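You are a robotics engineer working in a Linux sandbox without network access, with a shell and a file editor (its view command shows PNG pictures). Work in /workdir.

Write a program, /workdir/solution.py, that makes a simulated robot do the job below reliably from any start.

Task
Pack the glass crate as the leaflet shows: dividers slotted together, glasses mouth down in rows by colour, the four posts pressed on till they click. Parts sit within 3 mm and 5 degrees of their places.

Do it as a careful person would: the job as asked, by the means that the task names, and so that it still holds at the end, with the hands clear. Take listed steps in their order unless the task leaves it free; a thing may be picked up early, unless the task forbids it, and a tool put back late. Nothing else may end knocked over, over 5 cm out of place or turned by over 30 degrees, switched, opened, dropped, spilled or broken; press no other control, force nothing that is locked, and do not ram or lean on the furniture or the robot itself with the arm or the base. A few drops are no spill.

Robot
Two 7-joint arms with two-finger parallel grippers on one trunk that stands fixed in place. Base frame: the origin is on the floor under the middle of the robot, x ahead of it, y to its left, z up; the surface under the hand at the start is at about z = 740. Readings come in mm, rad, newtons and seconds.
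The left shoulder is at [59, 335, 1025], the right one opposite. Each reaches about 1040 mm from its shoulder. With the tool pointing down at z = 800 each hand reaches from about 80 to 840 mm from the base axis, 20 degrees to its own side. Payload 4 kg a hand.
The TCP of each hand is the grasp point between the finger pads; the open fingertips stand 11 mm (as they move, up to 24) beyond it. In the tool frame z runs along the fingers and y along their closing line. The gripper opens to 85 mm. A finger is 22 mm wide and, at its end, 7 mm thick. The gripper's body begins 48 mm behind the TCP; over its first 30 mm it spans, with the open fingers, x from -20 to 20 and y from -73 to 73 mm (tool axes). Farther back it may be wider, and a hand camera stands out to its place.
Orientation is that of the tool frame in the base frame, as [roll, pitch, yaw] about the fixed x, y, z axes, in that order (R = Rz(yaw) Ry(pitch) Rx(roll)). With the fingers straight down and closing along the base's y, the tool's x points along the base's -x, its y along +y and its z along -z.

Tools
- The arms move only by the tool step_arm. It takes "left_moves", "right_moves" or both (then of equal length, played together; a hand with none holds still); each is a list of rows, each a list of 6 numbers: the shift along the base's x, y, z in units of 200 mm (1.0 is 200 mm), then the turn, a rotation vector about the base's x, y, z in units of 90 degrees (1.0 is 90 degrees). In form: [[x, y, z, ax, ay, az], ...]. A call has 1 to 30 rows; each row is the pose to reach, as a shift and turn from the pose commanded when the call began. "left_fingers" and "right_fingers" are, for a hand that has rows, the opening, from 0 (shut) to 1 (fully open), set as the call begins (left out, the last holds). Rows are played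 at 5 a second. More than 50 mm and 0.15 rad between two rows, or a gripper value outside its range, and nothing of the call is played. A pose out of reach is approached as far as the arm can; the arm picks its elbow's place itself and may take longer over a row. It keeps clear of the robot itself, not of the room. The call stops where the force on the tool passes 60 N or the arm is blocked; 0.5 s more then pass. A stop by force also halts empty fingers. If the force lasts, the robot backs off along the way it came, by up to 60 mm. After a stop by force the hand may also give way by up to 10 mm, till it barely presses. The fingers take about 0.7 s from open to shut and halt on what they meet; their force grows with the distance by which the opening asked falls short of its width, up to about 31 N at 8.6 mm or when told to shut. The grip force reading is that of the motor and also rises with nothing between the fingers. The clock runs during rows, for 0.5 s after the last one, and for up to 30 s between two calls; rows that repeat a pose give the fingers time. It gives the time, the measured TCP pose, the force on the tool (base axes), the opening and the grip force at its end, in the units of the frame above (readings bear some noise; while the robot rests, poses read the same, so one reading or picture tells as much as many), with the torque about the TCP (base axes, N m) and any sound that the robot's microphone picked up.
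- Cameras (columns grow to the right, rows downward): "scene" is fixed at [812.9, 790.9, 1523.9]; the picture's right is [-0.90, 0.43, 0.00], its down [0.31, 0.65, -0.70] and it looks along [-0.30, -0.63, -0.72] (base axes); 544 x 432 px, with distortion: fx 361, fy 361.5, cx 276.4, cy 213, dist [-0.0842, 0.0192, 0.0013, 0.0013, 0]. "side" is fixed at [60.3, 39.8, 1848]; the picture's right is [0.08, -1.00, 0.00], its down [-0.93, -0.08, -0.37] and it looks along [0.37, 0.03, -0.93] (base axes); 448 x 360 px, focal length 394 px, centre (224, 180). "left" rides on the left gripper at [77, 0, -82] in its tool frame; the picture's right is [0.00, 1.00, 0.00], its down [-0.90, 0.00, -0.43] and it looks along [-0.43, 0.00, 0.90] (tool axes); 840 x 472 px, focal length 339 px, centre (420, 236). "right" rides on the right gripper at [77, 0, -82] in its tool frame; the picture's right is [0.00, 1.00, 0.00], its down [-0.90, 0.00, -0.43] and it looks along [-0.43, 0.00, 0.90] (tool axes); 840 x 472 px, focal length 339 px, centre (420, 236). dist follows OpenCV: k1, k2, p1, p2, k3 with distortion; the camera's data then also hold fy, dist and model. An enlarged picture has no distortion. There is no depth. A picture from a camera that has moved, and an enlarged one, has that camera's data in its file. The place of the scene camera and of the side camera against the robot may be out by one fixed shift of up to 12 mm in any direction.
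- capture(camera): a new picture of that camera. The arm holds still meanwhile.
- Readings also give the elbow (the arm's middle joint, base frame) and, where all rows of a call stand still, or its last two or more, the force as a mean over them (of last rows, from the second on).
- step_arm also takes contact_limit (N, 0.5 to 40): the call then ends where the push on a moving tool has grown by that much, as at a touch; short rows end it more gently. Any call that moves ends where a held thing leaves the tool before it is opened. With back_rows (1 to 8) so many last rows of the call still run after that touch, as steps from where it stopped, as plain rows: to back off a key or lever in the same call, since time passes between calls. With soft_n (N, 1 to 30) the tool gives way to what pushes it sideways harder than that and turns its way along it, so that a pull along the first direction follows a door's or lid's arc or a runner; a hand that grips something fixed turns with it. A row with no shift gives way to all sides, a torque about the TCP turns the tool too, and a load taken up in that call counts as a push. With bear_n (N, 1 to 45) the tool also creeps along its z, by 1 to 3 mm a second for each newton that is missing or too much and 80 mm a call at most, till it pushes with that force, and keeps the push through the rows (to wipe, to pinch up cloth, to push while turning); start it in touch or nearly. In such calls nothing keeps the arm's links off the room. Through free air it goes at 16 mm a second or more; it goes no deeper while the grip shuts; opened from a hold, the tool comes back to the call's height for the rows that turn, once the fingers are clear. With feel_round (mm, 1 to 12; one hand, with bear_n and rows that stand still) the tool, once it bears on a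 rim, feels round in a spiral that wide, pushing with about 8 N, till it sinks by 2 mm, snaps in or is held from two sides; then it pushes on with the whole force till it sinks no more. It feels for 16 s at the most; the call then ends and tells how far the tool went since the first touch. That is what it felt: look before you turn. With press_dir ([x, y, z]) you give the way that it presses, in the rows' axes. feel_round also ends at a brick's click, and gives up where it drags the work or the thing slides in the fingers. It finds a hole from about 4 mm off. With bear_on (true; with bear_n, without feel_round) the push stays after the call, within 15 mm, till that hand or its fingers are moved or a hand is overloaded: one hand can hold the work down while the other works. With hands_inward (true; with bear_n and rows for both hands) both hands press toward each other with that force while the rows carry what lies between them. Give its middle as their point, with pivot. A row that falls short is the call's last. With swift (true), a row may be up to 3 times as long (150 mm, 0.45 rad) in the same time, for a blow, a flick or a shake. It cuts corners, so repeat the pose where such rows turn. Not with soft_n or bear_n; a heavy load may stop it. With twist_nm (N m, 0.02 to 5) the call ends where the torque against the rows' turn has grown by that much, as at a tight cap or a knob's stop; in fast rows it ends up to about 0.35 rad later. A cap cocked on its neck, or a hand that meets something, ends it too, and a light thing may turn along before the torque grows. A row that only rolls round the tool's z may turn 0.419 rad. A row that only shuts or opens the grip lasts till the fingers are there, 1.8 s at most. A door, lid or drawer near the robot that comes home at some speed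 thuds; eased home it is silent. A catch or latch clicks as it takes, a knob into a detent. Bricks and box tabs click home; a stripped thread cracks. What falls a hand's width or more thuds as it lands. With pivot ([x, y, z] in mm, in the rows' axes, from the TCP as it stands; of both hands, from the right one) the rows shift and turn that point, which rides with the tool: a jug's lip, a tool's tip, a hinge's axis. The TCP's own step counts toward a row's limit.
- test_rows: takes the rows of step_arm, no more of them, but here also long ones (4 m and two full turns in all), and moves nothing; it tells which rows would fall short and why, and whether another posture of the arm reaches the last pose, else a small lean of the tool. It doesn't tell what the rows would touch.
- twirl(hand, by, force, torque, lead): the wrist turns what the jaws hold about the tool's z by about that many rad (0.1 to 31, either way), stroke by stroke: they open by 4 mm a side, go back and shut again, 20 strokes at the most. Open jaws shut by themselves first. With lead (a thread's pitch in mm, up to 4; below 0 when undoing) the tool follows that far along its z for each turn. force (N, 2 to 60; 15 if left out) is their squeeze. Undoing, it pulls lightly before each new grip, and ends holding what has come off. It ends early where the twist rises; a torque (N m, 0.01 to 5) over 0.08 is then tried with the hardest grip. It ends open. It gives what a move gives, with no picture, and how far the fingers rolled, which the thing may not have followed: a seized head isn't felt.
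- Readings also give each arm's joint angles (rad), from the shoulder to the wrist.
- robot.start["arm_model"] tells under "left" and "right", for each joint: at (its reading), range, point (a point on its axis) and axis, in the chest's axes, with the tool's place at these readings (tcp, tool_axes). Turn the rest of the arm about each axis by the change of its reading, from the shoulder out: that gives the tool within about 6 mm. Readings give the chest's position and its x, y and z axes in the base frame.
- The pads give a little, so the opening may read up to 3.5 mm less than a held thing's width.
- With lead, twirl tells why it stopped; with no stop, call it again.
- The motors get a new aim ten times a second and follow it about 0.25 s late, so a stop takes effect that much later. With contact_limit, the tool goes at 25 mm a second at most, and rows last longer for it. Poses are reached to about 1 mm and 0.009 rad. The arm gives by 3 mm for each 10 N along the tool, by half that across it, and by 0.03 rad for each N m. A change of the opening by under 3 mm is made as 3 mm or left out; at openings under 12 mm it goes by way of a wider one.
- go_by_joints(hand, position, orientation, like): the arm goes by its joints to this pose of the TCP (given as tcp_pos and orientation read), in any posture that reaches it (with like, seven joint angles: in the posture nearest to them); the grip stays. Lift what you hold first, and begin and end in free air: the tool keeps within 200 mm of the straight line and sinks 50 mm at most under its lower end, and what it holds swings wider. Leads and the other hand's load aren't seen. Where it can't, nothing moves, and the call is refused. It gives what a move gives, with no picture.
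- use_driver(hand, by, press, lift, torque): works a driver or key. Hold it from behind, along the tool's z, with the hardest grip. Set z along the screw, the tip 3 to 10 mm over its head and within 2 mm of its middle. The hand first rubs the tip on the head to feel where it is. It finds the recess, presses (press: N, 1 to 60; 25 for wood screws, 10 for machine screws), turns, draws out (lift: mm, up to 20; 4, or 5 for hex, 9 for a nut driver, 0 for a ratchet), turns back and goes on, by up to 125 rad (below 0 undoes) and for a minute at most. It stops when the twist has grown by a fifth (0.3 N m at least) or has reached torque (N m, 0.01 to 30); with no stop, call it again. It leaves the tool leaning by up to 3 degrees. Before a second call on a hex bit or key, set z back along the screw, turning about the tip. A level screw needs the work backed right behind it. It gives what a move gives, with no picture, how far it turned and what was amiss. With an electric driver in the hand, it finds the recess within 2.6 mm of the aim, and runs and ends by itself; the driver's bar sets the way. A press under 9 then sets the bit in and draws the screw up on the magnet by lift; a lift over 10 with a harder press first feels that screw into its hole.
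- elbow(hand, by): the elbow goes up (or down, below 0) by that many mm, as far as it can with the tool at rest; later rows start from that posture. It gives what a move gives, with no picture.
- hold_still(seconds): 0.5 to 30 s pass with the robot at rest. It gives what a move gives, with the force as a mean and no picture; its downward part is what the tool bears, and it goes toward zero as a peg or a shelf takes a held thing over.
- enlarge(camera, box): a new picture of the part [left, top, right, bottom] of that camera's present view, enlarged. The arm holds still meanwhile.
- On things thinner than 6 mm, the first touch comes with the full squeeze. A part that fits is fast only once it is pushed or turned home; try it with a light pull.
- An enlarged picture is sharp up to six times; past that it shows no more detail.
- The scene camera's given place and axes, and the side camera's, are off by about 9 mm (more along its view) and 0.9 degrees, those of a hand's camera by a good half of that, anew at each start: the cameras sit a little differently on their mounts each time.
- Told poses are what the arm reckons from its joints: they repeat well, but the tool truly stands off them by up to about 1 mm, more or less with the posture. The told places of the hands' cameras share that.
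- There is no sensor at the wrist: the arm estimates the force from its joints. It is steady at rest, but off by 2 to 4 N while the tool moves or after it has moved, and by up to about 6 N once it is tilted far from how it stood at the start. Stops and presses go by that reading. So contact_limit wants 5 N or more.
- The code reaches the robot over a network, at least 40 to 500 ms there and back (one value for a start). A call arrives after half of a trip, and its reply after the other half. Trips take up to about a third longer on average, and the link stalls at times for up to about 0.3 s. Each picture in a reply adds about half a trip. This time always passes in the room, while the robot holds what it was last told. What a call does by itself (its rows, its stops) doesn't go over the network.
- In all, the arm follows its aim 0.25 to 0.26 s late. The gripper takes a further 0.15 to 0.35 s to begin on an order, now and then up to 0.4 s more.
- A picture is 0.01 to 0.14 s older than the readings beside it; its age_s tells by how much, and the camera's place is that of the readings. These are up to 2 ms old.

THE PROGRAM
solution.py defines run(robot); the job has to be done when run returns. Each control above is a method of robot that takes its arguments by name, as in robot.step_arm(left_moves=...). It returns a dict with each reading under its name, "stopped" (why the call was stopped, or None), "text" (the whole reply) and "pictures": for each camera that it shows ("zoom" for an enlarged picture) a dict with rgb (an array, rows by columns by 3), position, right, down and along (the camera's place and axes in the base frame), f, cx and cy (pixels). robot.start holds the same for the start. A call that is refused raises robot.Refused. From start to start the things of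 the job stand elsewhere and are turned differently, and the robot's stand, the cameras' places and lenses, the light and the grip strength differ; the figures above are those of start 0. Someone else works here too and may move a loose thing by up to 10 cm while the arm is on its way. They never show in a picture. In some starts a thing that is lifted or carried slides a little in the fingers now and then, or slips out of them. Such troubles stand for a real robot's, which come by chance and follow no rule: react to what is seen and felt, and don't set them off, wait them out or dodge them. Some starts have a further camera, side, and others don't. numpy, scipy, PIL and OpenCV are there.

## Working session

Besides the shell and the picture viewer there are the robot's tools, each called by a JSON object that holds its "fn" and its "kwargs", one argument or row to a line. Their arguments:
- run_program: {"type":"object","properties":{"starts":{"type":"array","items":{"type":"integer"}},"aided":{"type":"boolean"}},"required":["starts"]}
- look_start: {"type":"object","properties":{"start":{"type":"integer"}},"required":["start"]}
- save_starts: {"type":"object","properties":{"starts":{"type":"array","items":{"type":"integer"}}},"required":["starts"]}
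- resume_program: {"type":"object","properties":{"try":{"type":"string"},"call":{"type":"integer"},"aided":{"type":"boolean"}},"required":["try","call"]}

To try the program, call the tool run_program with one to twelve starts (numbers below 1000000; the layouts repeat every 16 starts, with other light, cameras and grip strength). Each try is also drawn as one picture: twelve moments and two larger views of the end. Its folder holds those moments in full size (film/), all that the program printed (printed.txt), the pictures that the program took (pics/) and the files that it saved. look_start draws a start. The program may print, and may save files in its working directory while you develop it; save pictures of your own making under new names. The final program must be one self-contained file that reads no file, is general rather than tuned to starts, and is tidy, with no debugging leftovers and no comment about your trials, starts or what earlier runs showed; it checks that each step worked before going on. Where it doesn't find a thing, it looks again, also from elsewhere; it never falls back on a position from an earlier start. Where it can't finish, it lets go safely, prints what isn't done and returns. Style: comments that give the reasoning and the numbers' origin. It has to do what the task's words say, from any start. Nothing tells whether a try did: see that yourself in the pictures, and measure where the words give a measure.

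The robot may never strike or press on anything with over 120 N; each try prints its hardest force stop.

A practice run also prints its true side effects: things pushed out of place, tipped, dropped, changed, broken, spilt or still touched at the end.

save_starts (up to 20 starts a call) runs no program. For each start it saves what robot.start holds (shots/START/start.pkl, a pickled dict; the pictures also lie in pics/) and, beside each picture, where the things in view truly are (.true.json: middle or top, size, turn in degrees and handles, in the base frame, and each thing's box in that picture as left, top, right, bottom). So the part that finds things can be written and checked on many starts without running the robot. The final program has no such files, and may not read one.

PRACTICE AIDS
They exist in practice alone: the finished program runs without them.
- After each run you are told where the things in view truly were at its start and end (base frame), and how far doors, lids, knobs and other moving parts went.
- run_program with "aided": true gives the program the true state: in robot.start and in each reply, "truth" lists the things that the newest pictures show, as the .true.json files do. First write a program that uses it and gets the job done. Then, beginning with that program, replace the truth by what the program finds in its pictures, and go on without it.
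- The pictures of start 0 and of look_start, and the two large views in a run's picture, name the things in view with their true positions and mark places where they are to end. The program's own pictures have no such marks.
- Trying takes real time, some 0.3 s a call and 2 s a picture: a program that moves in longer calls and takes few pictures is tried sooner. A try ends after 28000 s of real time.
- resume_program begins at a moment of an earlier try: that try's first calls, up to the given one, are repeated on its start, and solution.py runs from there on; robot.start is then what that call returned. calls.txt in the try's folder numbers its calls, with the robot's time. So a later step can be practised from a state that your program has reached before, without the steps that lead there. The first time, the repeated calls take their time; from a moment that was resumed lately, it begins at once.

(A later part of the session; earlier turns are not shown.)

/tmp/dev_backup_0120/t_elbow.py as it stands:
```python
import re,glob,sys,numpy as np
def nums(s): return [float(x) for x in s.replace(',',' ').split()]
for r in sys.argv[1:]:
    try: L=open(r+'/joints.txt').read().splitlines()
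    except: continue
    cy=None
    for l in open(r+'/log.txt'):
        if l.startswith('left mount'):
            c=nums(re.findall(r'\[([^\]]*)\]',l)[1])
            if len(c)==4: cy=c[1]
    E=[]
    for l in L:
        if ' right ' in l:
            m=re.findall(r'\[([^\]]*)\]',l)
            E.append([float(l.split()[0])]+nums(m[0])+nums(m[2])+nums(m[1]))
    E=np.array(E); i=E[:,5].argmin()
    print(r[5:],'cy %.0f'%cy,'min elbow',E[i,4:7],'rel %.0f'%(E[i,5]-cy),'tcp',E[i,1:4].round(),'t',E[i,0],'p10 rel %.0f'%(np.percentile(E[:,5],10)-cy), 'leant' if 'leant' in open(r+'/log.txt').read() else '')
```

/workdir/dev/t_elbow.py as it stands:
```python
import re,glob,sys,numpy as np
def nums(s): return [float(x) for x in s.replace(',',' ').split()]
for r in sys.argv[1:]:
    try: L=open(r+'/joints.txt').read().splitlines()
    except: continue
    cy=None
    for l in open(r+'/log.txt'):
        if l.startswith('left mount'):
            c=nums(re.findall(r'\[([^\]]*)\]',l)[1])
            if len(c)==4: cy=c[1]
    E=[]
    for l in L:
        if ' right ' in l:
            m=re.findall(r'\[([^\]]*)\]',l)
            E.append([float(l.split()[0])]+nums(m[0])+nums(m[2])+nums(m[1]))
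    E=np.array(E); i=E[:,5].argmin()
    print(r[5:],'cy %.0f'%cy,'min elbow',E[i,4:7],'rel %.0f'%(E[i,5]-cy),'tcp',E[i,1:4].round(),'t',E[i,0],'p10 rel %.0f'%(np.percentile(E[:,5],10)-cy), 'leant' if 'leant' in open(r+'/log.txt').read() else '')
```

{"fn": "run_program", "kwargs": {
  "starts": [44,45,46,47,48,49,50,51,52,53],
  "aided": true
}}

```text
start 44: the program ran to its end; ended at 933 s after 470 calls; force stops 0; side effects: none; picture: runs/017_start44/film.png
truly, at the start (base frame, mm): glass crate middle [388.0, -5.0, 768.0], turned -87.0 degrees; white divider middle [414.0, 293.0, 766.0], turned -93.0 degrees; black divider middle [524.0, 287.0, 766.0], turned -93.0 degrees; white divider middle [359.0, 297.0, 766.0], turned -93.0 degrees; black divider middle [469.0, 290.0, 766.0], turned -93.0 degrees; green glass middle [264.0, -233.0, 781.0], turned -86.0 degrees; green glass middle [377.0, -401.0, 781.0], turned -86.0 degrees; green glass middle [455.0, -279.0, 781.0], turned 152.0 degrees; orange glass middle [258.0, -407.0, 781.0], turned 15.0 degrees; orange glass middle [364.0, -226.0, 781.0], turned -86.0 degrees; orange glass middle [643.0, -220.0, 773.0], turned 69.0 degrees; blue glass middle [271.0, -321.0, 781.0], turned -86.0 degrees; blue glass middle [371.0, -313.0, 781.0], turned -86.0 degrees; blue glass middle [459.0, -401.0, 781.0], turned 39.0 degrees; stacking post middle [223.0, 368.0, 751.0], turned 165.0 degrees; stacking post middle [291.0, 331.0, 768.0], turned -93.0 degrees
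truly, at the end (base frame, mm): glass crate middle [389.0, -5.0, 768.0], turned -87.0 degrees; white divider middle [387.0, 27.0, 765.0], turned 3.0 degrees; black divider middle [421.0, -3.0, 765.0], turned -87.0 degrees; white divider middle [391.0, -37.0, 765.0], turned 3.0 degrees; black divider middle [357.0, -7.0, 765.0], turned -87.0 degrees; green glass middle [456.0, -65.0, 780.0], turned 97.0 degrees; green glass middle [452.0, -2.0, 780.0], turned 52.0 degrees; green glass middle [448.0, 62.0, 780.0], turned -175.0 degrees; orange glass middle [391.0, -68.0, 780.0], turned 108.0 degrees; orange glass middle [389.0, -5.0, 780.0], turned 38.0 degrees; orange glass middle [385.0, 59.0, 780.0], turned 118.0 degrees; blue glass middle [328.0, -72.0, 780.0], turned 128.0 degrees; blue glass middle [325.0, -8.0, 780.0], turned 82.0 degrees; blue glass middle [321.0, 56.0, 780.0], turned 102.0 degrees; stacking post middle [500.0, -105.0, 808.0], turned -158.0 degrees; stacking post middle [277.0, 95.0, 808.0], turned 180.0 degrees

start 45: the program ran to its end; ended at 979 s after 500 calls; force stops 0; side effects: none; picture: runs/017_start45/film.png
truly, at the start (base frame, mm): glass crate middle [534.0, 74.0, 768.0], turned -15.0 degrees; white divider middle [551.0, 413.0, 766.0], turned -96.0 degrees; black divider middle [661.0, 402.0, 766.0], turned -96.0 degrees; white divider middle [497.0, 419.0, 766.0], turned -96.0 degrees; black divider middle [606.0, 408.0, 766.0], turned -96.0 degrees; green glass middle [432.0, -157.0, 781.0], turned -94.0 degrees; green glass middle [521.0, -339.0, 781.0], turned -94.0 degrees; green glass middle [613.0, -246.0, 781.0], turned 172.0 degrees; orange glass middle [450.0, -334.0, 781.0], turned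 89.0 degrees; orange glass middle [532.0, -163.0, 781.0], turned -94.0 degrees; orange glass middle [632.0, -170.0, 781.0], turned -94.0 degrees; blue glass middle [427.0, -245.0, 781.0], turned -94.0 degrees; blue glass middle [527.0, -251.0, 781.0], turned -94.0 degrees; blue glass middle [790.0, -193.0, 773.0], turned 48.0 degrees; stacking post middle [369.0, 524.0, 751.0], turned 168.0 degrees; stacking post middle [458.0, 456.0, 759.0], turned 12.0 degrees
truly, at the end (base frame, mm): glass crate middle [534.0, 74.0, 768.0], turned -15.0 degrees; white divider middle [566.0, 65.0, 765.0], turned 75.0 degrees; black divider middle [543.0, 104.0, 765.0], turned 165.0 degrees; white divider middle [503.0, 82.0, 765.0], turned 75.0 degrees; black divider middle [526.0, 42.0, 765.0], turned 165.0 degrees; green glass middle [613.0, 120.0, 780.0], turned -34.0 degrees; green glass middle [551.0, 136.0, 780.0], turned -18.0 degrees; green glass middle [489.0, 153.0, 780.0], turned -82.0 degrees; orange glass middle [597.0, 57.0, 780.0], turned 180.0 degrees; orange glass middle [535.0, 73.0, 780.0], turned -79.0 degrees; orange glass middle [473.0, 90.0, 780.0], turned -93.0 degrees; blue glass middle [518.0, 11.0, 780.0], turned -49.0 degrees; blue glass middle [456.0, 28.0, 780.0], turned -78.0 degrees; blue glass middle [579.0, -5.0, 780.0], turned -26.0 degrees; stacking post middle [369.0, 524.0, 751.0], turned 168.0 degrees; stacking post middle [459.0, 203.0, 808.0], turned 48.0 degrees

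start 46: the program ran to its end; ended at 1070 s after 548 calls; force stops 0; side effects: none; picture: runs/017_start46/film.png
truly, at the start (base frame, mm): glass crate middle [489.0, -27.0, 768.0], turned -87.0 degrees; white divider middle [469.0, 277.0, 766.0], turned -83.0 degrees; black divider middle [578.0, 290.0, 766.0], turned -83.0 degrees; white divider middle [414.0, 271.0, 766.0], turned -83.0 degrees; black divider middle [524.0, 283.0, 766.0], turned -83.0 degrees; green glass middle [340.0, -260.0, 781.0], turned -90.0 degrees; green glass middle [491.0, -451.0, 781.0], turned -63.0 degrees; green glass middle [559.0, -340.0, 781.0], turned -90.0 degrees; orange glass middle [340.0, -436.0, 781.0], turned -90.0 degrees; orange glass middle [440.0, -260.0, 781.0], turned -90.0 degrees; orange glass middle [680.0, -188.0, 773.0], turned -125.0 degrees; blue glass middle [362.0, -347.0, 781.0], turned 103.0 degrees; blue glass middle [440.0, -348.0, 781.0], turned -90.0 degrees; blue glass middle [688.0, -316.0, 773.0], turned -97.0 degrees; stacking post middle [316.0, 376.0, 759.0], turned 47.0 degrees; stacking post middle [358.0, 271.0, 759.0], turned 176.0 degrees
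truly, at the end (base frame, mm): glass crate middle [489.0, -27.0, 768.0], turned -87.0 degrees; white divider middle [488.0, 4.0, 765.0], turned 3.0 degrees; black divider middle [522.0, -26.0, 765.0], turned -87.0 degrees; white divider middle [491.0, -60.0, 765.0], turned 3.0 degrees; black divider middle [458.0, -30.0, 765.0], turned -87.0 degrees; green glass middle [556.0, -86.0, 780.0], turned 109.0 degrees; green glass middle [553.0, -24.0, 780.0], turned -15.0 degrees; green glass middle [549.0, 41.0, 780.0], turned -11.0 degrees; orange glass middle [494.0, -91.0, 780.0], turned 94.0 degrees; orange glass middle [486.0, 36.0, 780.0], turned -42.0 degrees; orange glass middle [490.0, -27.0, 780.0], turned -92.0 degrees; blue glass middle [430.0, -95.0, 780.0], turned -73.0 degrees; blue glass middle [426.0, -32.0, 780.0], turned -58.0 degrees; blue glass middle [422.0, 33.0, 780.0], turned -48.0 degrees; stacking post middle [589.0, 85.0, 808.0], turned 105.0 degrees; stacking post middle [378.0, 72.0, 808.0], turned 61.0 degrees

start 47: the program ran to its end; ended at 984 s after 508 calls; force stops 0; side effects: none; picture: runs/017_start47/film.png
truly, at the start (base frame, mm): glass crate middle [468.0, 22.0, 768.0], turned -88.0 degrees; white divider middle [472.0, 327.0, 766.0], turned -89.0 degrees; black divider middle [582.0, 329.0, 766.0], turned -89.0 degrees; white divider middle [417.0, 327.0, 766.0], turned -89.0 degrees; black divider middle [527.0, 328.0, 766.0], turned -89.0 degrees; green glass middle [322.0, -189.0, 781.0], turned -93.0 degrees; green glass middle [411.0, -371.0, 781.0], turned -93.0 degrees; green glass middle [512.0, -307.0, 781.0], turned -178.0 degrees; orange glass middle [311.0, -365.0, 781.0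], turned -93.0 degrees; orange glass middle [422.0, -196.0, 781.0], turned -93.0 degrees; orange glass middle [669.0, -215.0, 773.0], turned 135.0 degrees; blue glass middle [363.0, -266.0, 781.0], turned 159.0 degrees; blue glass middle [438.0, -270.0, 781.0], turned -178.0 degrees; blue glass middle [525.0, -385.0, 781.0], turned -92.0 degrees; stacking post middle [290.0, 472.0, 751.0], turned -164.0 degrees; stacking post middle [335.0, 334.0, 759.0], turned 112.0 degrees
truly, at the end (base frame, mm): glass crate middle [469.0, 27.0, 768.0], turned -88.0 degrees; white divider middle [468.0, 58.0, 765.0], turned 2.0 degrees; black divider middle [502.0, 27.0, 765.0], turned -88.0 degrees; white divider middle [471.0, -6.0, 765.0], turned -178.0 degrees; black divider middle [437.0, 25.0, 765.0], turned -88.0 degrees; green glass middle [536.0, -36.0, 780.0], turned -61.0 degrees; green glass middle [532.0, 28.0, 780.0], turned -31.0 degrees; green glass middle [531.0, 92.0, 780.0], turned -176.0 degrees; orange glass middle [471.0, -38.0, 780.0], turned 104.0 degrees; orange glass middle [469.0, 26.0, 780.0], turned -61.0 degrees; orange glass middle [465.0, 90.0, 780.0], turned -177.0 degrees; blue glass middle [407.0, -40.0, 780.0], turned -33.0 degrees; blue glass middle [405.0, 23.0, 780.0], turned -160.0 degrees; blue glass middle [401.0, 88.0, 780.0], turned -45.0 degrees; stacking post middle [579.0, -75.0, 808.0], turned -135.0 degrees; stacking post middle [367.0, -83.0, 808.0], turned -122.0 degrees

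start 48: the program ran to its end; ended at 1003 s after 448 calls; force stops 0; side effects: none; picture: runs/017_start48/film.png
truly, at the start (base frame, mm): glass crate middle [470.0, 57.0, 768.0], turned 2.0 degrees; white divider middle [473.0, 340.0, 766.0], turned -94.0 degrees; black divider middle [582.0, 332.0, 766.0], turned -94.0 degrees; white divider middle [418.0, 344.0, 766.0], turned -94.0 degrees; black divider middle [528.0, 336.0, 766.0], turned -94.0 degrees; green glass middle [337.0, -124.0, 781.0], turned -113.0 degrees; green glass middle [440.0, -313.0, 781.0], turned -90.0 degrees; green glass middle [690.0, -284.0, 773.0], turned -149.0 degrees; orange glass middle [340.0, -313.0, 781.0], turned -90.0 degrees; orange glass middle [440.0, -137.0, 781.0], turned -90.0 degrees; orange glass middle [540.0, -137.0, 781.0], turned -90.0 degrees; blue glass middle [340.0, -225.0, 781.0], turned -90.0 degrees; blue glass middle [440.0, -225.0, 781.0], turned -90.0 degrees; blue glass middle [509.0, -321.0, 781.0], turned -94.0 degrees; stacking post middle [392.0, 432.0, 759.0], turned 108.0 degrees; stacking post middle [373.0, 356.0, 759.0], turned -83.0 degrees
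truly, at the end (base frame, mm): glass crate middle [470.0, 57.0, 768.0], turned 2.0 degrees; white divider middle [438.0, 56.0, 765.0], turned 92.0 degrees; black divider middle [470.0, 89.0, 765.0], turned -178.0 degrees; white divider middle [503.0, 58.0, 765.0], turned 92.0 degrees; black divider middle [471.0, 25.0, 765.0], turned -178.0 degrees; green glass middle [532.0, 123.0, 780.0], turned -21.0 degrees; green glass middle [468.0, 121.0, 780.0], turned -28.0 degrees; green glass middle [404.0, 119.0, 780.0], turned -102.0 degrees; orange glass middle [534.0, 59.0, 780.0], turned -179.0 degrees; orange glass middle [405.0, 54.0, 780.0], turned -88.0 degrees; orange glass middle [470.0, 58.0, 780.0], turned -59.0 degrees; blue glass middle [536.0, -5.0, 780.0], turned -59.0 degrees; blue glass middle [472.0, -8.0, 780.0], turned -43.0 degrees; blue glass middle [408.0, -9.0, 780.0], turned -47.0 degrees; stacking post middle [367.0, -52.0, 808.0], turned -137.0 degrees; stacking post middle [361.0, 160.0, 808.0], turned 37.0 degrees

start 49: the program ran to its end; ended at 1003 s after 446 calls; force stops 0; side effects: none; picture: runs/017_start49/film.png
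truly, at the start (base frame, mm): glass crate middle [413.0, -106.0, 768.0], turned -91.0 degrees; white divider middle [418.0, 232.0, 766.0], turned -83.0 degrees; black divider middle [527.0, 246.0, 766.0], turned -83.0 degrees; white divider middle [364.0, 225.0, 766.0], turned -83.0 degrees; black divider middle [473.0, 239.0, 766.0], turned -83.0 degrees; green glass middle [263.0, -292.0, 781.0], turned -90.0 degrees; green glass middle [363.0, -469.0, 781.0], turned -90.0 degrees; green glass middle [492.0, -382.0, 781.0], turned -5.0 degrees; orange glass middle [263.0, -468.0, 781.0], turned -90.0 degrees; orange glass middle [379.0, -277.0, 781.0], turned 106.0 degrees; orange glass middle [589.0, -272.0, 773.0], turned 3.0 degrees; blue glass middle [263.0, -380.0, 781.0], turned -90.0 degrees; blue glass middle [363.0, -381.0, 781.0], turned -90.0 degrees; blue glass middle [463.0, -469.0, 781.0], turned -90.0 degrees; stacking post middle [316.0, 333.0, 759.0], turned -112.0 degrees; stacking post middle [266.0, 278.0, 759.0], turned 98.0 degrees
truly, at the end (base frame, mm): glass crate middle [413.0, -106.0, 768.0], turned -91.0 degrees; white divider middle [414.0, -73.0, 765.0], turned -1.0 degrees; black divider middle [446.0, -106.0, 765.0], turned -91.0 degrees; white divider middle [413.0, -138.0, 765.0], turned -1.0 degrees; black divider middle [381.0, -106.0, 765.0], turned -91.0 degrees; green glass middle [477.0, -170.0, 780.0], turned 89.0 degrees; green glass middle [477.0, -107.0, 780.0], turned 44.0 degrees; green glass middle [478.0, -43.0, 780.0], turned 39.0 degrees; orange glass middle [412.0, -170.0, 780.0], turned 118.0 degrees; orange glass middle [412.0, -105.0, 780.0], turned -120.0 degrees; orange glass middle [415.0, -41.0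, 780.0], turned 61.0 degrees; blue glass middle [348.0, -168.0, 780.0], turned -1.0 degrees; blue glass middle [349.0, -104.0, 780.0], turned 43.0 degrees; blue glass middle [349.0, -41.0, 780.0], turned -31.0 degrees; stacking post middle [306.0, -210.0, 808.0], turned 55.0 degrees; stacking post middle [309.0, 2.0, 808.0], turned -148.0 degrees

start 50: the program ran to its end; ended at 1024 s after 522 calls; force stops 0; side effects: none; picture: runs/017_start50/film.png
truly, at the start (base frame, mm): glass crate middle [538.0, 66.0, 768.0], turned -8.0 degrees; white divider middle [560.0, 364.0, 766.0], turned -87.0 degrees; black divider middle [669.0, 370.0, 766.0], turned -87.0 degrees; white divider middle [505.0, 361.0, 766.0], turned -87.0 degrees; black divider middle [614.0, 367.0, 766.0], turned -87.0 degrees; green glass middle [411.0, -143.0, 781.0], turned -179.0 degrees; green glass middle [610.0, -389.0, 773.0], turned 170.0 degrees; green glass middle [640.0, -225.0, 781.0], turned -90.0 degrees; orange glass middle [439.0, -387.0, 773.0], turned 131.0 degrees; orange glass middle [540.0, -137.0, 781.0], turned -90.0 degrees; orange glass middle [640.0, -137.0, 781.0], turned -90.0 degrees; blue glass middle [452.0, -251.0, 781.0], turned -91.0 degrees; blue glass middle [565.0, -228.0, 781.0], turned 23.0 degrees; blue glass middle [863.0, -226.0, 773.0], turned -130.0 degrees; stacking post middle [347.0, 515.0, 751.0], turned 134.0 degrees; stacking post middle [409.0, 348.0, 759.0], turned 110.0 degrees
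truly, at the end (base frame, mm): glass crate middle [538.0, 66.0, 768.0], turned -8.0 degrees; white divider middle [570.0, 61.0, 765.0], turned 82.0 degrees; black divider middle [543.0, 98.0, 765.0], turned 173.0 degrees; white divider middle [506.0, 70.0, 765.0], turned -98.0 degrees; black divider middle [534.0, 33.0, 765.0], turned 172.0 degrees; green glass middle [482.0, 138.0, 780.0], turned -172.0 degrees; green glass middle [610.0, 121.0, 780.0], turned -106.0 degrees; green glass middle [546.0, 129.0, 780.0], turned -68.0 degrees; orange glass middle [601.0, 56.0, 780.0], turned -118.0 degrees; orange glass middle [537.0, 65.0, 780.0], turned -74.0 degrees; orange glass middle [472.0, 74.0, 780.0], turned -83.0 degrees; blue glass middle [466.0, 11.0, 780.0], turned -69.0 degrees; blue glass middle [529.0, 1.0, 780.0], turned 60.0 degrees; blue glass middle [591.0, -7.0, 780.0], turned -4.0 degrees; stacking post middle [418.0, -25.0, 808.0], turned 82.0 degrees; stacking post middle [657.0, 156.0, 808.0], turned 77.0 degrees

start 51: the program ran to its end; ended at 1336 s after 568 calls; force stops 0; side effects: none; picture: runs/017_start51/film.png
truly, at the start (base frame, mm): glass crate middle [517.0, 9.0, 768.0], turned -90.0 degrees; white divider middle [551.0, 339.0, 766.0], turned -95.0 degrees; black divider middle [660.0, 330.0, 766.0], turned -95.0 degrees; white divider middle [496.0, 343.0, 766.0], turned -95.0 degrees; black divider middle [605.0, 335.0, 766.0], turned -95.0 degrees; green glass middle [428.0, -208.0, 781.0], turned -88.0 degrees; green glass middle [532.0, -381.0, 781.0], turned -88.0 degrees; green glass middle [748.0, -127.0, 773.0], turned -103.0 degrees; orange glass middle [432.0, -384.0, 781.0],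 turned -88.0 degrees; orange glass middle [528.0, -205.0, 781.0], turned -88.0 degrees; orange glass middle [628.0, -203.0, 781.0], turned -88.0 degrees; blue glass middle [419.0, -303.0, 781.0], turned 54.0 degrees; blue glass middle [530.0, -293.0, 781.0], turned -88.0 degrees; blue glass middle [660.0, -347.0, 781.0], turned 56.0 degrees; stacking post middle [407.0, 444.0, 759.0], turned -70.0 degrees; stacking post middle [439.0, 356.0, 759.0], turned 6.0 degrees
truly, at the end (base frame, mm): glass crate middle [517.0, 9.0, 768.0], turned -90.0 degrees; white divider middle [517.0, -23.0, 765.0], turned -179.0 degrees; black divider middle [485.0, 8.0, 765.0], turned 90.0 degrees; white divider middle [517.0, 41.0, 765.0], turned -179.0 degrees; black divider middle [550.0, 10.0, 765.0], turned 91.0 degrees; green glass middle [581.0, 10.0, 780.0], turned -73.0 degrees; green glass middle [580.0, 74.0, 780.0], turned -73.0 degrees; green glass middle [580.0, -54.0, 780.0], turned -58.0 degrees; orange glass middle [518.0, -55.0, 780.0], turned -27.0 degrees; orange glass middle [516.0, 73.0, 780.0], turned -43.0 degrees; orange glass middle [517.0, 10.0, 780.0], turned -58.0 degrees; blue glass middle [453.0, -56.0, 780.0], turned 129.0 degrees; blue glass middle [453.0, 9.0, 780.0], turned -54.0 degrees; blue glass middle [452.0, 72.0, 780.0], turned 99.0 degrees; stacking post middle [410.0, 114.0, 808.0], turned -11.0 degrees; stacking post middle [622.0, 116.0, 808.0], turned -114.0 degrees

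start 52: the program ran to its end; ended at 849 s after 465 calls; force stops 0; side effects: none; picture: runs/017_start52/film.png
truly, at the start (base frame, mm): glass crate middle [501.0, 82.0, 768.0], turned 4.0 degrees; white divider middle [572.0, 375.0, 766.0], turned -97.0 degrees; black divider middle [681.0, 363.0, 766.0], turned -97.0 degrees; white divider middle [517.0, 382.0, 766.0], turned -97.0 degrees; black divider middle [626.0, 369.0, 766.0], turned -97.0 degrees; green glass middle [465.0, -128.0, 781.0], turned -86.0 degrees; green glass middle [611.0, -389.0, 773.0], turned 5.0 degrees; green glass middle [762.0, -250.0, 773.0], turned 152.0 degrees; orange glass middle [478.0, -304.0, 781.0], turned -86.0 degrees; orange glass middle [565.0, -121.0, 781.0], turned -86.0 degrees; orange glass middle [754.0, -147.0, 773.0], turned -161.0 degrees; blue glass middle [471.0, -216.0, 781.0], turned -86.0 degrees; blue glass middle [571.0, -209.0, 781.0], turned -86.0 degrees; blue glass middle [677.0, -289.0, 781.0], turned -86.0 degrees; stacking post middle [438.0, 497.0, 759.0], turned -176.0 degrees; stacking post middle [451.0, 419.0, 768.0], turned -97.0 degrees
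truly, at the end (base frame, mm): glass crate middle [501.0, 81.0, 768.0], turned 4.0 degrees; white divider middle [534.0, 83.0, 765.0], turned 94.0 degrees; black divider middle [499.0, 113.0, 765.0], turned -176.0 degrees; white divider middle [469.0, 79.0, 765.0], turned 94.0 degrees; black divider middle [504.0, 49.0, 765.0], turned -176.0 degrees; green glass middle [433.0, 141.0, 780.0], turned -66.0 degrees; green glass middle [497.0, 145.0, 780.0], turned 54.0 degrees; green glass middle [561.0, 150.0, 780.0], turned -160.0 degrees; orange glass middle [437.0, 77.0, 780.0], turned -53.0 degrees; orange glass middle [501.0, 81.0, 780.0], turned -67.0 degrees; orange glass middle [565.0, 85.0, 780.0], turned -142.0 degrees; blue glass middle [441.0, 13.0, 780.0], turned -53.0 degrees; blue glass middle [506.0, 17.0, 780.0], turned -38.0 degrees; blue glass middle [570.0, 22.0, 780.0], turned -127.0 degrees; stacking post middle [614.0, -18.0, 808.0], turned -122.0 degrees; stacking post middle [402.0, -31.0, 809.0], turned -125.0 degrees

start 53: the program ran to its end; ended at 967 s after 501 calls; force stops 0; side effects: none; picture: runs/017_start53/film.png
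truly, at the start (base frame, mm): glass crate middle [417.0, 114.0, 768.0], turned -85.0 degrees; white divider middle [455.0, 414.0, 766.0], turned -91.0 degrees; black divider middle [565.0, 412.0, 766.0], turned -91.0 degrees; white divider middle [400.0, 415.0, 766.0], turned -91.0 degrees; black divider middle [510.0, 413.0, 766.0], turned -91.0 degrees; green glass middle [329.0, -84.0, 781.0], turned -139.0 degrees; green glass middle [439.0, -281.0, 781.0], turned -96.0 degrees; green glass middle [547.0, -203.0, 781.0], turned -96.0 degrees; orange glass middle [339.0, -271.0, 781.0], turned -96.0 degrees; orange glass middle [456.0, -106.0, 781.0], turned -96.0 degrees; orange glass middle [556.0, -116.0, 781.0], turned -96.0 degrees; blue glass middle [348.0, -183.0, 781.0], turned -96.0 degrees; blue glass middle [418.0, -185.0, 781.0], turned 176.0 degrees; blue glass middle [538.0, -291.0, 781.0], turned -96.0 degrees; stacking post middle [394.0, 575.0, 751.0], turned 73.0 degrees; stacking post middle [331.0, 446.0, 768.0], turned -91.0 degrees
truly, at the end (base frame, mm): glass crate middle [417.0, 114.0, 768.0], turned -85.0 degrees; white divider middle [415.0, 146.0, 765.0], turned -175.0 degrees; black divider middle [450.0, 116.0, 765.0], turned 95.0 degrees; white divider middle [420.0, 81.0, 765.0], turned -175.0 degrees; black divider middle [385.0, 111.0, 765.0], turned 95.0 degrees; green glass middle [486.0, 55.0, 780.0], turned -119.0 degrees; green glass middle [481.0, 120.0, 780.0], turned -61.0 degrees; green glass middle [475.0, 184.0, 780.0], turned -86.0 degrees; orange glass middle [422.0, 50.0, 780.0], turned 75.0 degrees; orange glass middle [417.0, 114.0, 780.0], turned -122.0 degrees; orange glass middle [412.0, 177.0, 780.0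], turned -64.0 degrees; blue glass middle [360.0, 44.0, 780.0], turned 30.0 degrees; blue glass middle [353.0, 107.0, 780.0], turned -178.0 degrees; blue glass middle [347.0, 172.0, 780.0], turned -46.0 degrees; stacking post middle [513.0, 229.0, 808.0], turned 158.0 degrees; stacking post middle [302.0, 209.0, 808.0], turned -143.0 degrees
```

```bash
cd /workdir; ls runs | tail -15; cat dev/lg.sh; X=zzz W=150 sh dev/lg.sh runs/017_* 2>&1 | cut -c1-170 | grep -v "^$" | wc -l; grep -l leant runs/017_*/printed.txt; for d in runs/017_*; do echo $d $(grep -c "snap" $d/log.txt 2>/dev/null) "$(tail -1 $d/printed.txt | cut -c1-150)"; done
```

```text
016_start13
016_start15
016_start4
016_start6
016_start7
017_start44
017_start45
017_start46
017_start47
017_start48
017_start49
017_start50
017_start51
017_start52
017_start53
#!/bin/sh
# notable lines of runs
for r in "$@"; do echo "== $r"; grep -n "Setback\|Giving\|packed\|didn't\|unwinding\|felt round\|pressed top\|DROP\|meeting\|in air\|pass it\|\[\(left\|right\) $X" $r/log.txt | grep -v "heard: snap$" | cut -c1-${W:-220}; echo "snaps $(grep -c 'heard: snap' $r/log.txt)"; done
78
runs/017_start44 4 
runs/017_start45 2 
runs/017_start46 4 
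runs/017_start47 4 
runs/017_start48 4 
runs/017_start49 4 
runs/017_start50 4 
runs/017_start51 4 
runs/017_start52 3 
runs/017_start53 4 
```

```bash
cd /workdir; python3 dev/t_err.py runs/017_* | tail -30; python3 dev/t_elbow.py 2>&1 | tail; python3 dev/slips.py 2>&1 | tail -20
```

```text
Traceback (most recent call last):
  File "/workdir/dev/t_err.py", line 17, in <module>
    print(r[-8:],'true',np.hypot(*e[o].T).round(1),'mean',e.mean(axis=0).round(1),'| check',np.hypot(*np.array(ch)[:,:2].T).round(1),'| low',np.hypot(*np.array(lo)[:,:2].T).max().round(1))
                                                                                                                                                       ~~~~~~~~~~~~^^^^^^
IndexError: too many indices for array: array is 1-dimensional, but 2 were indexed
```

```bash
cd /workdir; X=zzz W=170 sh dev/lg.sh runs/017_* 2>&1; ls runs/017_start45 | head -50
```

```text
== runs/017_start44
155:unwinding right [1.606, 0.386, 0.695, 2.082, 0.164, 0.71, -1.546]
202:Setback: the left arm didn't get there (out of reach).
212:unwinding left [-0.115, 1.613, -1.658, 1.73, 0.949, 0.988, 0.869]
237:The crate is packed.
snaps 4
== runs/017_start45
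178:   felt round -1.1873680370179045 [ 2.2 -0.1 -1.9]
181:unwinding left [1.576, 0.908, 0.613, 1.546, 0.302, 1.091, -2.07]
183:Setback: the fingers met something on their way to the red post.
210:Setback: the left arm didn't get there (out of reach).
211:unwinding left [1.408, 0.681, 1.012, 1.888, -3.04, -0.346, -3.014]
214:Setback: the left arm didn't get there (out of reach).
215:unwinding left [-0.41, 0.225, -0.321, 1.354, -3.053, -1.539, -3.063]
218:Setback: the left arm didn't get there (out of reach).
219:Setback: the red post wouldn't go in.
220:unwinding left [-0.401, 0.23, -0.311, 1.349, -3.06, -1.543, -3.056]
222:Setback: the left arm didn't get there (out of reach).
223:unwinding left [-0.403, 0.394, -0.269, 1.428, -3.053, -1.508, -3.067]
225:Setback: the left arm didn't get there (out of reach).
226:unwinding left [-0.4, 0.389, -0.26, 1.431, -3.058, -1.504, -3.061]
228:Setback: the left arm didn't get there (out of reach).
229:unwinding left [-0.394, 0.394, -0.257, 1.426, -3.056, -1.51, -3.065]
231:Setback: the left arm didn't get there (out of reach).
232:unwinding left [-0.394, 0.393, -0.257, 1.429, -3.056, -1.504, -3.061]
234:Setback: the left arm didn't get there (out of reach).
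235:Giving up: a step failed 6 times over.
236:unwinding left [-0.394, 0.393, -0.255, 1.426, -3.058, -1.51, -3.065]
238:Not packed: red post, red post
snaps 2
== runs/017_start46
27:Setback: the white divider slipped out of the fingers.
115:Setback: the orange glass isn't where it was.
132:chose orange glass [807. -22. 755.] right pass it to the other hand yaw 131 lean 36 w 53+14 cost 4.08 [ 0.  0. 24.] t 529.9
134:Setback: the fingers met something on their way to the orange glass.
136:Setback: the left arm didn't get there (out of reach).
211:Setback: the fingers met something on their way to the red post.
242:unwinding left [1.538, 1.04, 0.347, 1.159, 0.522, 1.318, -2.117]
268:The crate is packed.
snaps 4
== runs/017_start47
192:   felt round 0.270293517787195 [-6.9  4.9  9.2]
256:The crate is packed.
snaps 4
== runs/017_start48
183:unwinding left [1.623, 0.84, 0.431, 1.599, 0.517, 1.058, -2.159]
231:The crate is packed.
snaps 4
== runs/017_start49
117:unwinding right [-1.691, 0.499, -1.276, 2.189, 0.414, 0.956, 1.993]
183:unwinding left [1.634, 0.845, 0.316, 1.637, 0.506, 1.253, -2.435]
199:Setback: the left arm didn't get there (out of reach).
200:unwinding left [1.531, 0.838, -0.019, 1.297, 0.897, 1.393, -2.11]
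234:The crate is packed.
snaps 4
== runs/017_start50
97:Setback: the orange glass slipped out of the fingers.
107:Setback: the orange glass isn't where it was.
206:Setback: the red post slipped out of the fingers.
249:The crate is packed.
snaps 4
== runs/017_start51
53:Setback: the black divider slipped out of the fingers.
55:Setback: the left arm didn't get there (stopped in row 1 (left hand): the held thing left the tool; the commanded pose is now the measured one).
190:Setback: the red post isn't where it was.
242:unwinding left [-0.911, 0.548, -0.745, 2.173, -1.206, 0.155, -1.115]
263:The crate is packed.
snaps 4
== runs/017_start52
179:   pressed top [  0.66  -2.69 -16.67] [-4.3  3.8 30.9]
229:The crate is packed.
snaps 3
== runs/017_start53
94:Setback: the orange glass isn't where it was.
208:Setback: the left arm didn't get there (out of reach).
209:unwinding left [2.101, 0.522, 1.145, 2.112, 0.291, 0.726, -2.126]
243:The crate is packed.
snaps 4
calls.txt
film
film.png
joints.txt
log.txt
pics
printed.txt
solution.py
w000_prepare.pkl
w001_prepare.pkl
w002_prepare.pkl
w003_prepare.pkl
w004_prepare.pkl
w005_prepare.pkl
w006_prepare.pkl
w007_prepare.pkl
w008_prepare.pkl
w009_prepare.pkl
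w010_survey.pkl
w011_survey.pkl
w012_survey.pkl
w013_take.pkl
w014_look_in_hand.pkl
w015_check.pkl
w016_take.pkl
w017_look_in_hand.pkl
w018_check.pkl
w019_take.pkl
w020_look_in_hand.pkl
w021_check.pkl
w022_take.pkl
w023_look_in_hand.pkl
w024_check.pkl
w025_survey.pkl
w026_survey.pkl
w027_survey.pkl
w028_survey.pkl
w029_take.pkl
w030_look_in_hand.pkl
w031_check.pkl
w032_take.pkl
w033_look_in_hand.pkl
w034_check.pkl
w035_take.pkl
w036_look_in_hand.pkl
w037_check.pkl
w038_take.pkl
w039_look_in_hand.pkl
w040_check.pkl
w041_take.pkl
```

```bash
cd /workdir; sed -n '160,240p' runs/017_start45/log.txt | cut -c1-230; echo ======47; sed -n '183,200p' runs/017_start47/log.txt | cut -c1-230; echo =====52; sed -n '168,186p' runs/017_start52/log.txt | cut -c1-230
```

```text
inspect blue glass [-0.01  0.55  0.21] [([0.1, 0.8], np.float64(0.71)), ([0.2, 0.3], np.float64(0.63))]
inspect blue glass [ 0.56 -0.3   0.38] [([0.8, -0.9], np.float64(0.76)), ([0.1, 0.1], np.float64(0.72))]
inspect blue glass [-0.83 -0.28  0.44] [([-0.1, 0.3], np.float64(0.73)), ([-1.6, -0.4], np.float64(0.75))]
   found red post [443. 381. 759.] lean 90 z [-0.81 -0.59 -0.  ] 0.95
   found red post [455. 459. 759.] lean 90 z [ 1.   -0.05 -0.  ] 0.9
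   found red post [421. 321. 759.] lean 90 z [-0.38  0.93 -0.  ] 0.87
outlook post [450. 350.] 4 missing ['red']
   found red post [373. 520. 750.] lean 90 z [-0.01  1.   -0.  ] 0.6
chose red post [421. 321. 759.] left pack it yaw -68 lean 44 w 22+10 cost 1.86 [ 1  0 13] t 648.0
   refind [-0.14 -0.68 -0.46] 0.98
   gripped 21.7 [-0.53  0.12 -0.13] [ 1.1 -1.8  1.9]
   place yaw 225 cost 0.66
   held [1.25 0.07 2.09] tilt 3.7 0.71 w 21.7
   peg [-0.23 -1.29  0.  ] 0.95
   aimed [ 0.31 -0.06 15.81]
   touched 10.212631962982073 [ 2.4 -0.8 -0.9]
   pressed 10.11263196298205 [ 2.2 -0.6 -1.8]
      [left 691] the left tool went since the first touch: [1.4, 1.1, -11.0] / heard: snap / stopped in row 2 (left hand): it sank and bears again, or is held from two sides; the commanded pose is now the measured one
   felt round -1.1873680370179045 [ 2.2 -0.1 -1.9]
   lowered [ 1.31  0.64 -1.19] [ 2.2 -0.1 -1.9]
chose red post [373. 520. 750.] left pack it yaw -89 lean 44 w 22+10 cost 4.26 [ 1  0 20] t 694.3
unwinding left [1.576, 0.908, 0.613, 1.546, 0.302, 1.091, -2.07]
   refind [-7.27  0.25  0.06] 1.0
Setback: the fingers met something on their way to the red post.
   found red post [370. 520. 751.] lean 90 z [0.21 0.98 0.  ] 0.97
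   found red post [454. 459. 759.] lean 90 z [ 1.   -0.04  0.  ] 0.95
   found red post [442. 381. 759.] lean 90 z [-0.81 -0.58 -0.  ] 0.94
outlook post [450. 350.] 3 missing []
chose red post [454. 459. 759.] left lay it elsewhere yaw 177 lean 0 w 22+10 cost 4.52 [ 2.  0. 24.] t 748.2
   refind [-0.04  0.17 -0.34] 0.97
   gripped 21.7 [-0.86 -0.16  0.01] [ 0.   1.3 -0.6]
   laid [510.26 403.67 759.03] [ 0.13  0.07 -0.58] [0.1 0.4 2.2]
   refind [-0.1  -1.06 -0.51] 0.88
   gripped 21.7 [ 0.09 -0.31  0.04] [ 0.  -1.9  1.5]
   place yaw 60 cost 1.48
   held [-0.92  0.07  0.67] tilt 0.1 0.78 w 21.7
   peg [-0.1  -0.65  0.  ] 0.96
   aimed [-0.24 -0.32 16.09]
   touched -0.2128813193029373 [-0.2 -1.3  2.6]
      [left 823] heard: snap
   pressed -1.81288131930296 [-0.1 -1.3  3. ]
   lowered [-0.44 -0.02 -1.81] [-0.1 -1.3  3. ]
chose red post [442. 381. 759.] left lay it elsewhere yaw -144 lean 0 w 22+10 cost 3.60 [2. 0. 8.] t 826.2
   refind [ 0.52 -0.2  -0.45] 1.0
   gripped 21.7 [-0.65  0.26 -0.48] [ 0.   0.5 -0.7]
   laid [510.26 403.67 759.03] [ 0.11  0.17 -1.48] [ 0.6 -0.3  0.3]
   refind [ 1.37  0.08 -0.2 ] 1.0
   gripped 21.7 [ 0.13 -0.78 -0.26] [ 1.6 -1.9 -0.9]
   place yaw 210 cost 0.42
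      [left 889] left hand out of reach, approached as far as the arm can: row 22 (row 22: joint 5, 7 at its end (1 is at the shoulder); short by 8.0 mm and 0.07 rad)
Setback: the left arm didn't get there (out of reach).
unwinding left [1.408, 0.681, 1.012, 1.888, -3.04, -0.346, -3.014]
   place yaw 210 cost 3.42
      [left 899] left hand out of reach, approached as far as the arm can: row 2 (row 2: joint 5, 7 at its end (1 is at the shoulder); short by 21.0 mm and 0.035 rad)
Setback: the left arm didn't get there (out of reach).
unwinding left [-0.41, 0.225, -0.321, 1.354, -3.053, -1.539, -3.063]
   place yaw 210 cost 6.42
      [left 904] left hand out of reach, approached as far as the arm can: row 2 (row 2: joint 5, 7 at its end (1 is at the shoulder); short by 20.0 mm and 0.035 rad)
Setback: the left arm didn't get there (out of reach).
Setback: the red post wouldn't go in.
unwinding left [-0.401, 0.23, -0.311, 1.349, -3.06, -1.543, -3.056]
      [left 910] left hand out of reach, approached as far as the arm can: row 3 (row 3: joint 5, 7 at its end (1 is at the shoulder); short by 8.0 mm and 0.035 rad)
Setback: the left arm didn't get there (out of reach).
unwinding left [-0.403, 0.394, -0.269, 1.428, -3.053, -1.508, -3.067]
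      [left 915] left hand out of reach, approached as far as the arm can: row 3 (row 3: joint 5, 7 at its end (1 is at the shoulder); short by 9.0 mm and 0.035 rad)
Setback: the left arm didn't get there (out of reach).
unwinding left [-0.4, 0.389, -0.26, 1.431, -3.058, -1.504, -3.061]
      [left 921] left hand out of reach, approached as far as the arm can: row 3 (row 3: joint 5, 7 at its end (1 is at the shoulder); short by 9.0 mm and 0.035 rad)
Setback: the left arm didn't get there (out of reach).
unwinding left [-0.394, 0.394, -0.257, 1.426, -3.056, -1.51, -3.065]
      [left 926] left hand out of reach, approached as far as the arm can: row 3 (row 3: joint 5, 7 at its end (1 is at the shoulder); short by 8.0 mm and 0.035 rad)
Setback: the left arm didn't get there (out of reach).
unwinding left [-0.394, 0.393, -0.257, 1.429, -3.056, -1.504, -3.061]
      [left 932] left hand out of reach, approached as far as the arm can: row 3 (row 3: joint 5, 7 at its end (1 is at the shoulder); short by 9.0 mm and 0.035 rad)
Setback: the left arm didn't get there (out of reach).
Giving up: a step failed 6 times over.
unwinding left [-0.394, 0.393, -0.255, 1.426, -3.058, -1.51, -3.065]
      [left 937] left hand out of reach, approached as far as the arm can: row 4 (row 4: joint 5, 7 at its end (1 is at the shoulder); short by 26.0 mm and 0.087 rad)
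Not packed: red post, red post
======47
   refind [-0.18  0.26 -0.6 ] 1.0
   gripped 21.5 [-0.15 -0.45  0.1 ] [ 1.6 -2.1 -0.4]
   place yaw 92 cost 0.93
   held [-0.58 -0.18  0.23] tilt -0.5 0.85 w 21.5
   peg [ 0.68 -0.38  0.  ] 0.91
   aimed [ 0.49  0.03 15.97]
   touched 6.5702935177871495 [-0.4 -2.3 -0.2]
   pressed 5.5702935177871495 [-1.1 -2.6  0. ]
      [left 752] the left tool went since the first touch: [1.3, 4.4, 0.0]
   felt round 0.270293517787195 [-6.9  4.9  9.2]
      [left 756] heard: snap
   pressed -1.4297064822128505 [-9.5  8.2 30.3]
   lowered [ 1.89  4.83 -1.43] [-9.5  8.2 30.3]
chose red post [339. 332. 759.] left lay it elsewhere yaw 118 lean 20 w 22+10 cost 3.87 [2 0 8] t 759.5
   refind [-0.52 -0.05 -0.36] 1.0
   gripped 21.5 [-0.15  0.06 -0.25] [ 0.2 -1.9 -1.6]
   laid [437.53 326.57 759.01] [ 0.05  0.29 -0.62] [ 0.6 -1.1  2.8]
   refind [ 1.12  1.63 -0.61] 0.96
=====52
chose red post [451. 419. 765.] left pack it yaw 165 lean 0 w 22+10 cost 0.34 [ 0.  0. 14.] t 608.1
   refind [ 0.02  0.41 -0.26] 1.0
   gripped 21.6 [-0.36 -0.23  0.02] [-0.5  0.1  1.1]
   place yaw 138 cost 0.02
   held [-1.13 -0.    1.41] tilt -0.4 0.77 w 21.6
   peg [-0.12 -1.4   0.  ] 0.82
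   aimed [-0.11 -0.   15.69]
   touched 6.792668041856359 [-0.6  0.1  0.2]
   pressed 4.6926680418563365 [ 0.5 -1.9  0. ]
   pressed 2.1926680418563365 [-0.1  2.6 21.1]
   lowered [ 1.49 -1.5   2.19] [-0.1  2.6 21.1]
   pressed top [  0.66  -2.69 -16.67] [-4.3  3.8 30.9]
   check [ 1.14 -3.39  0.05] 0.0 deg 0.73
chose red post [414. 327. 759.] left pack it yaw 157 lean 40 w 22+10 cost 3.70 [ 1  0 20] t 671.0
   refind [-0.32 -0.21 -0.47] 1.0
   gripped 22.0 [-0.53  0.08 -0.26] [1.4 1.3 2.5]
   place yaw 48 cost 2.80
   held [-0.39 -0.02  0.08] tilt -0.3 0.79 w 22.0
   peg [-1.1  -1.17  0.  ] 0.93
```

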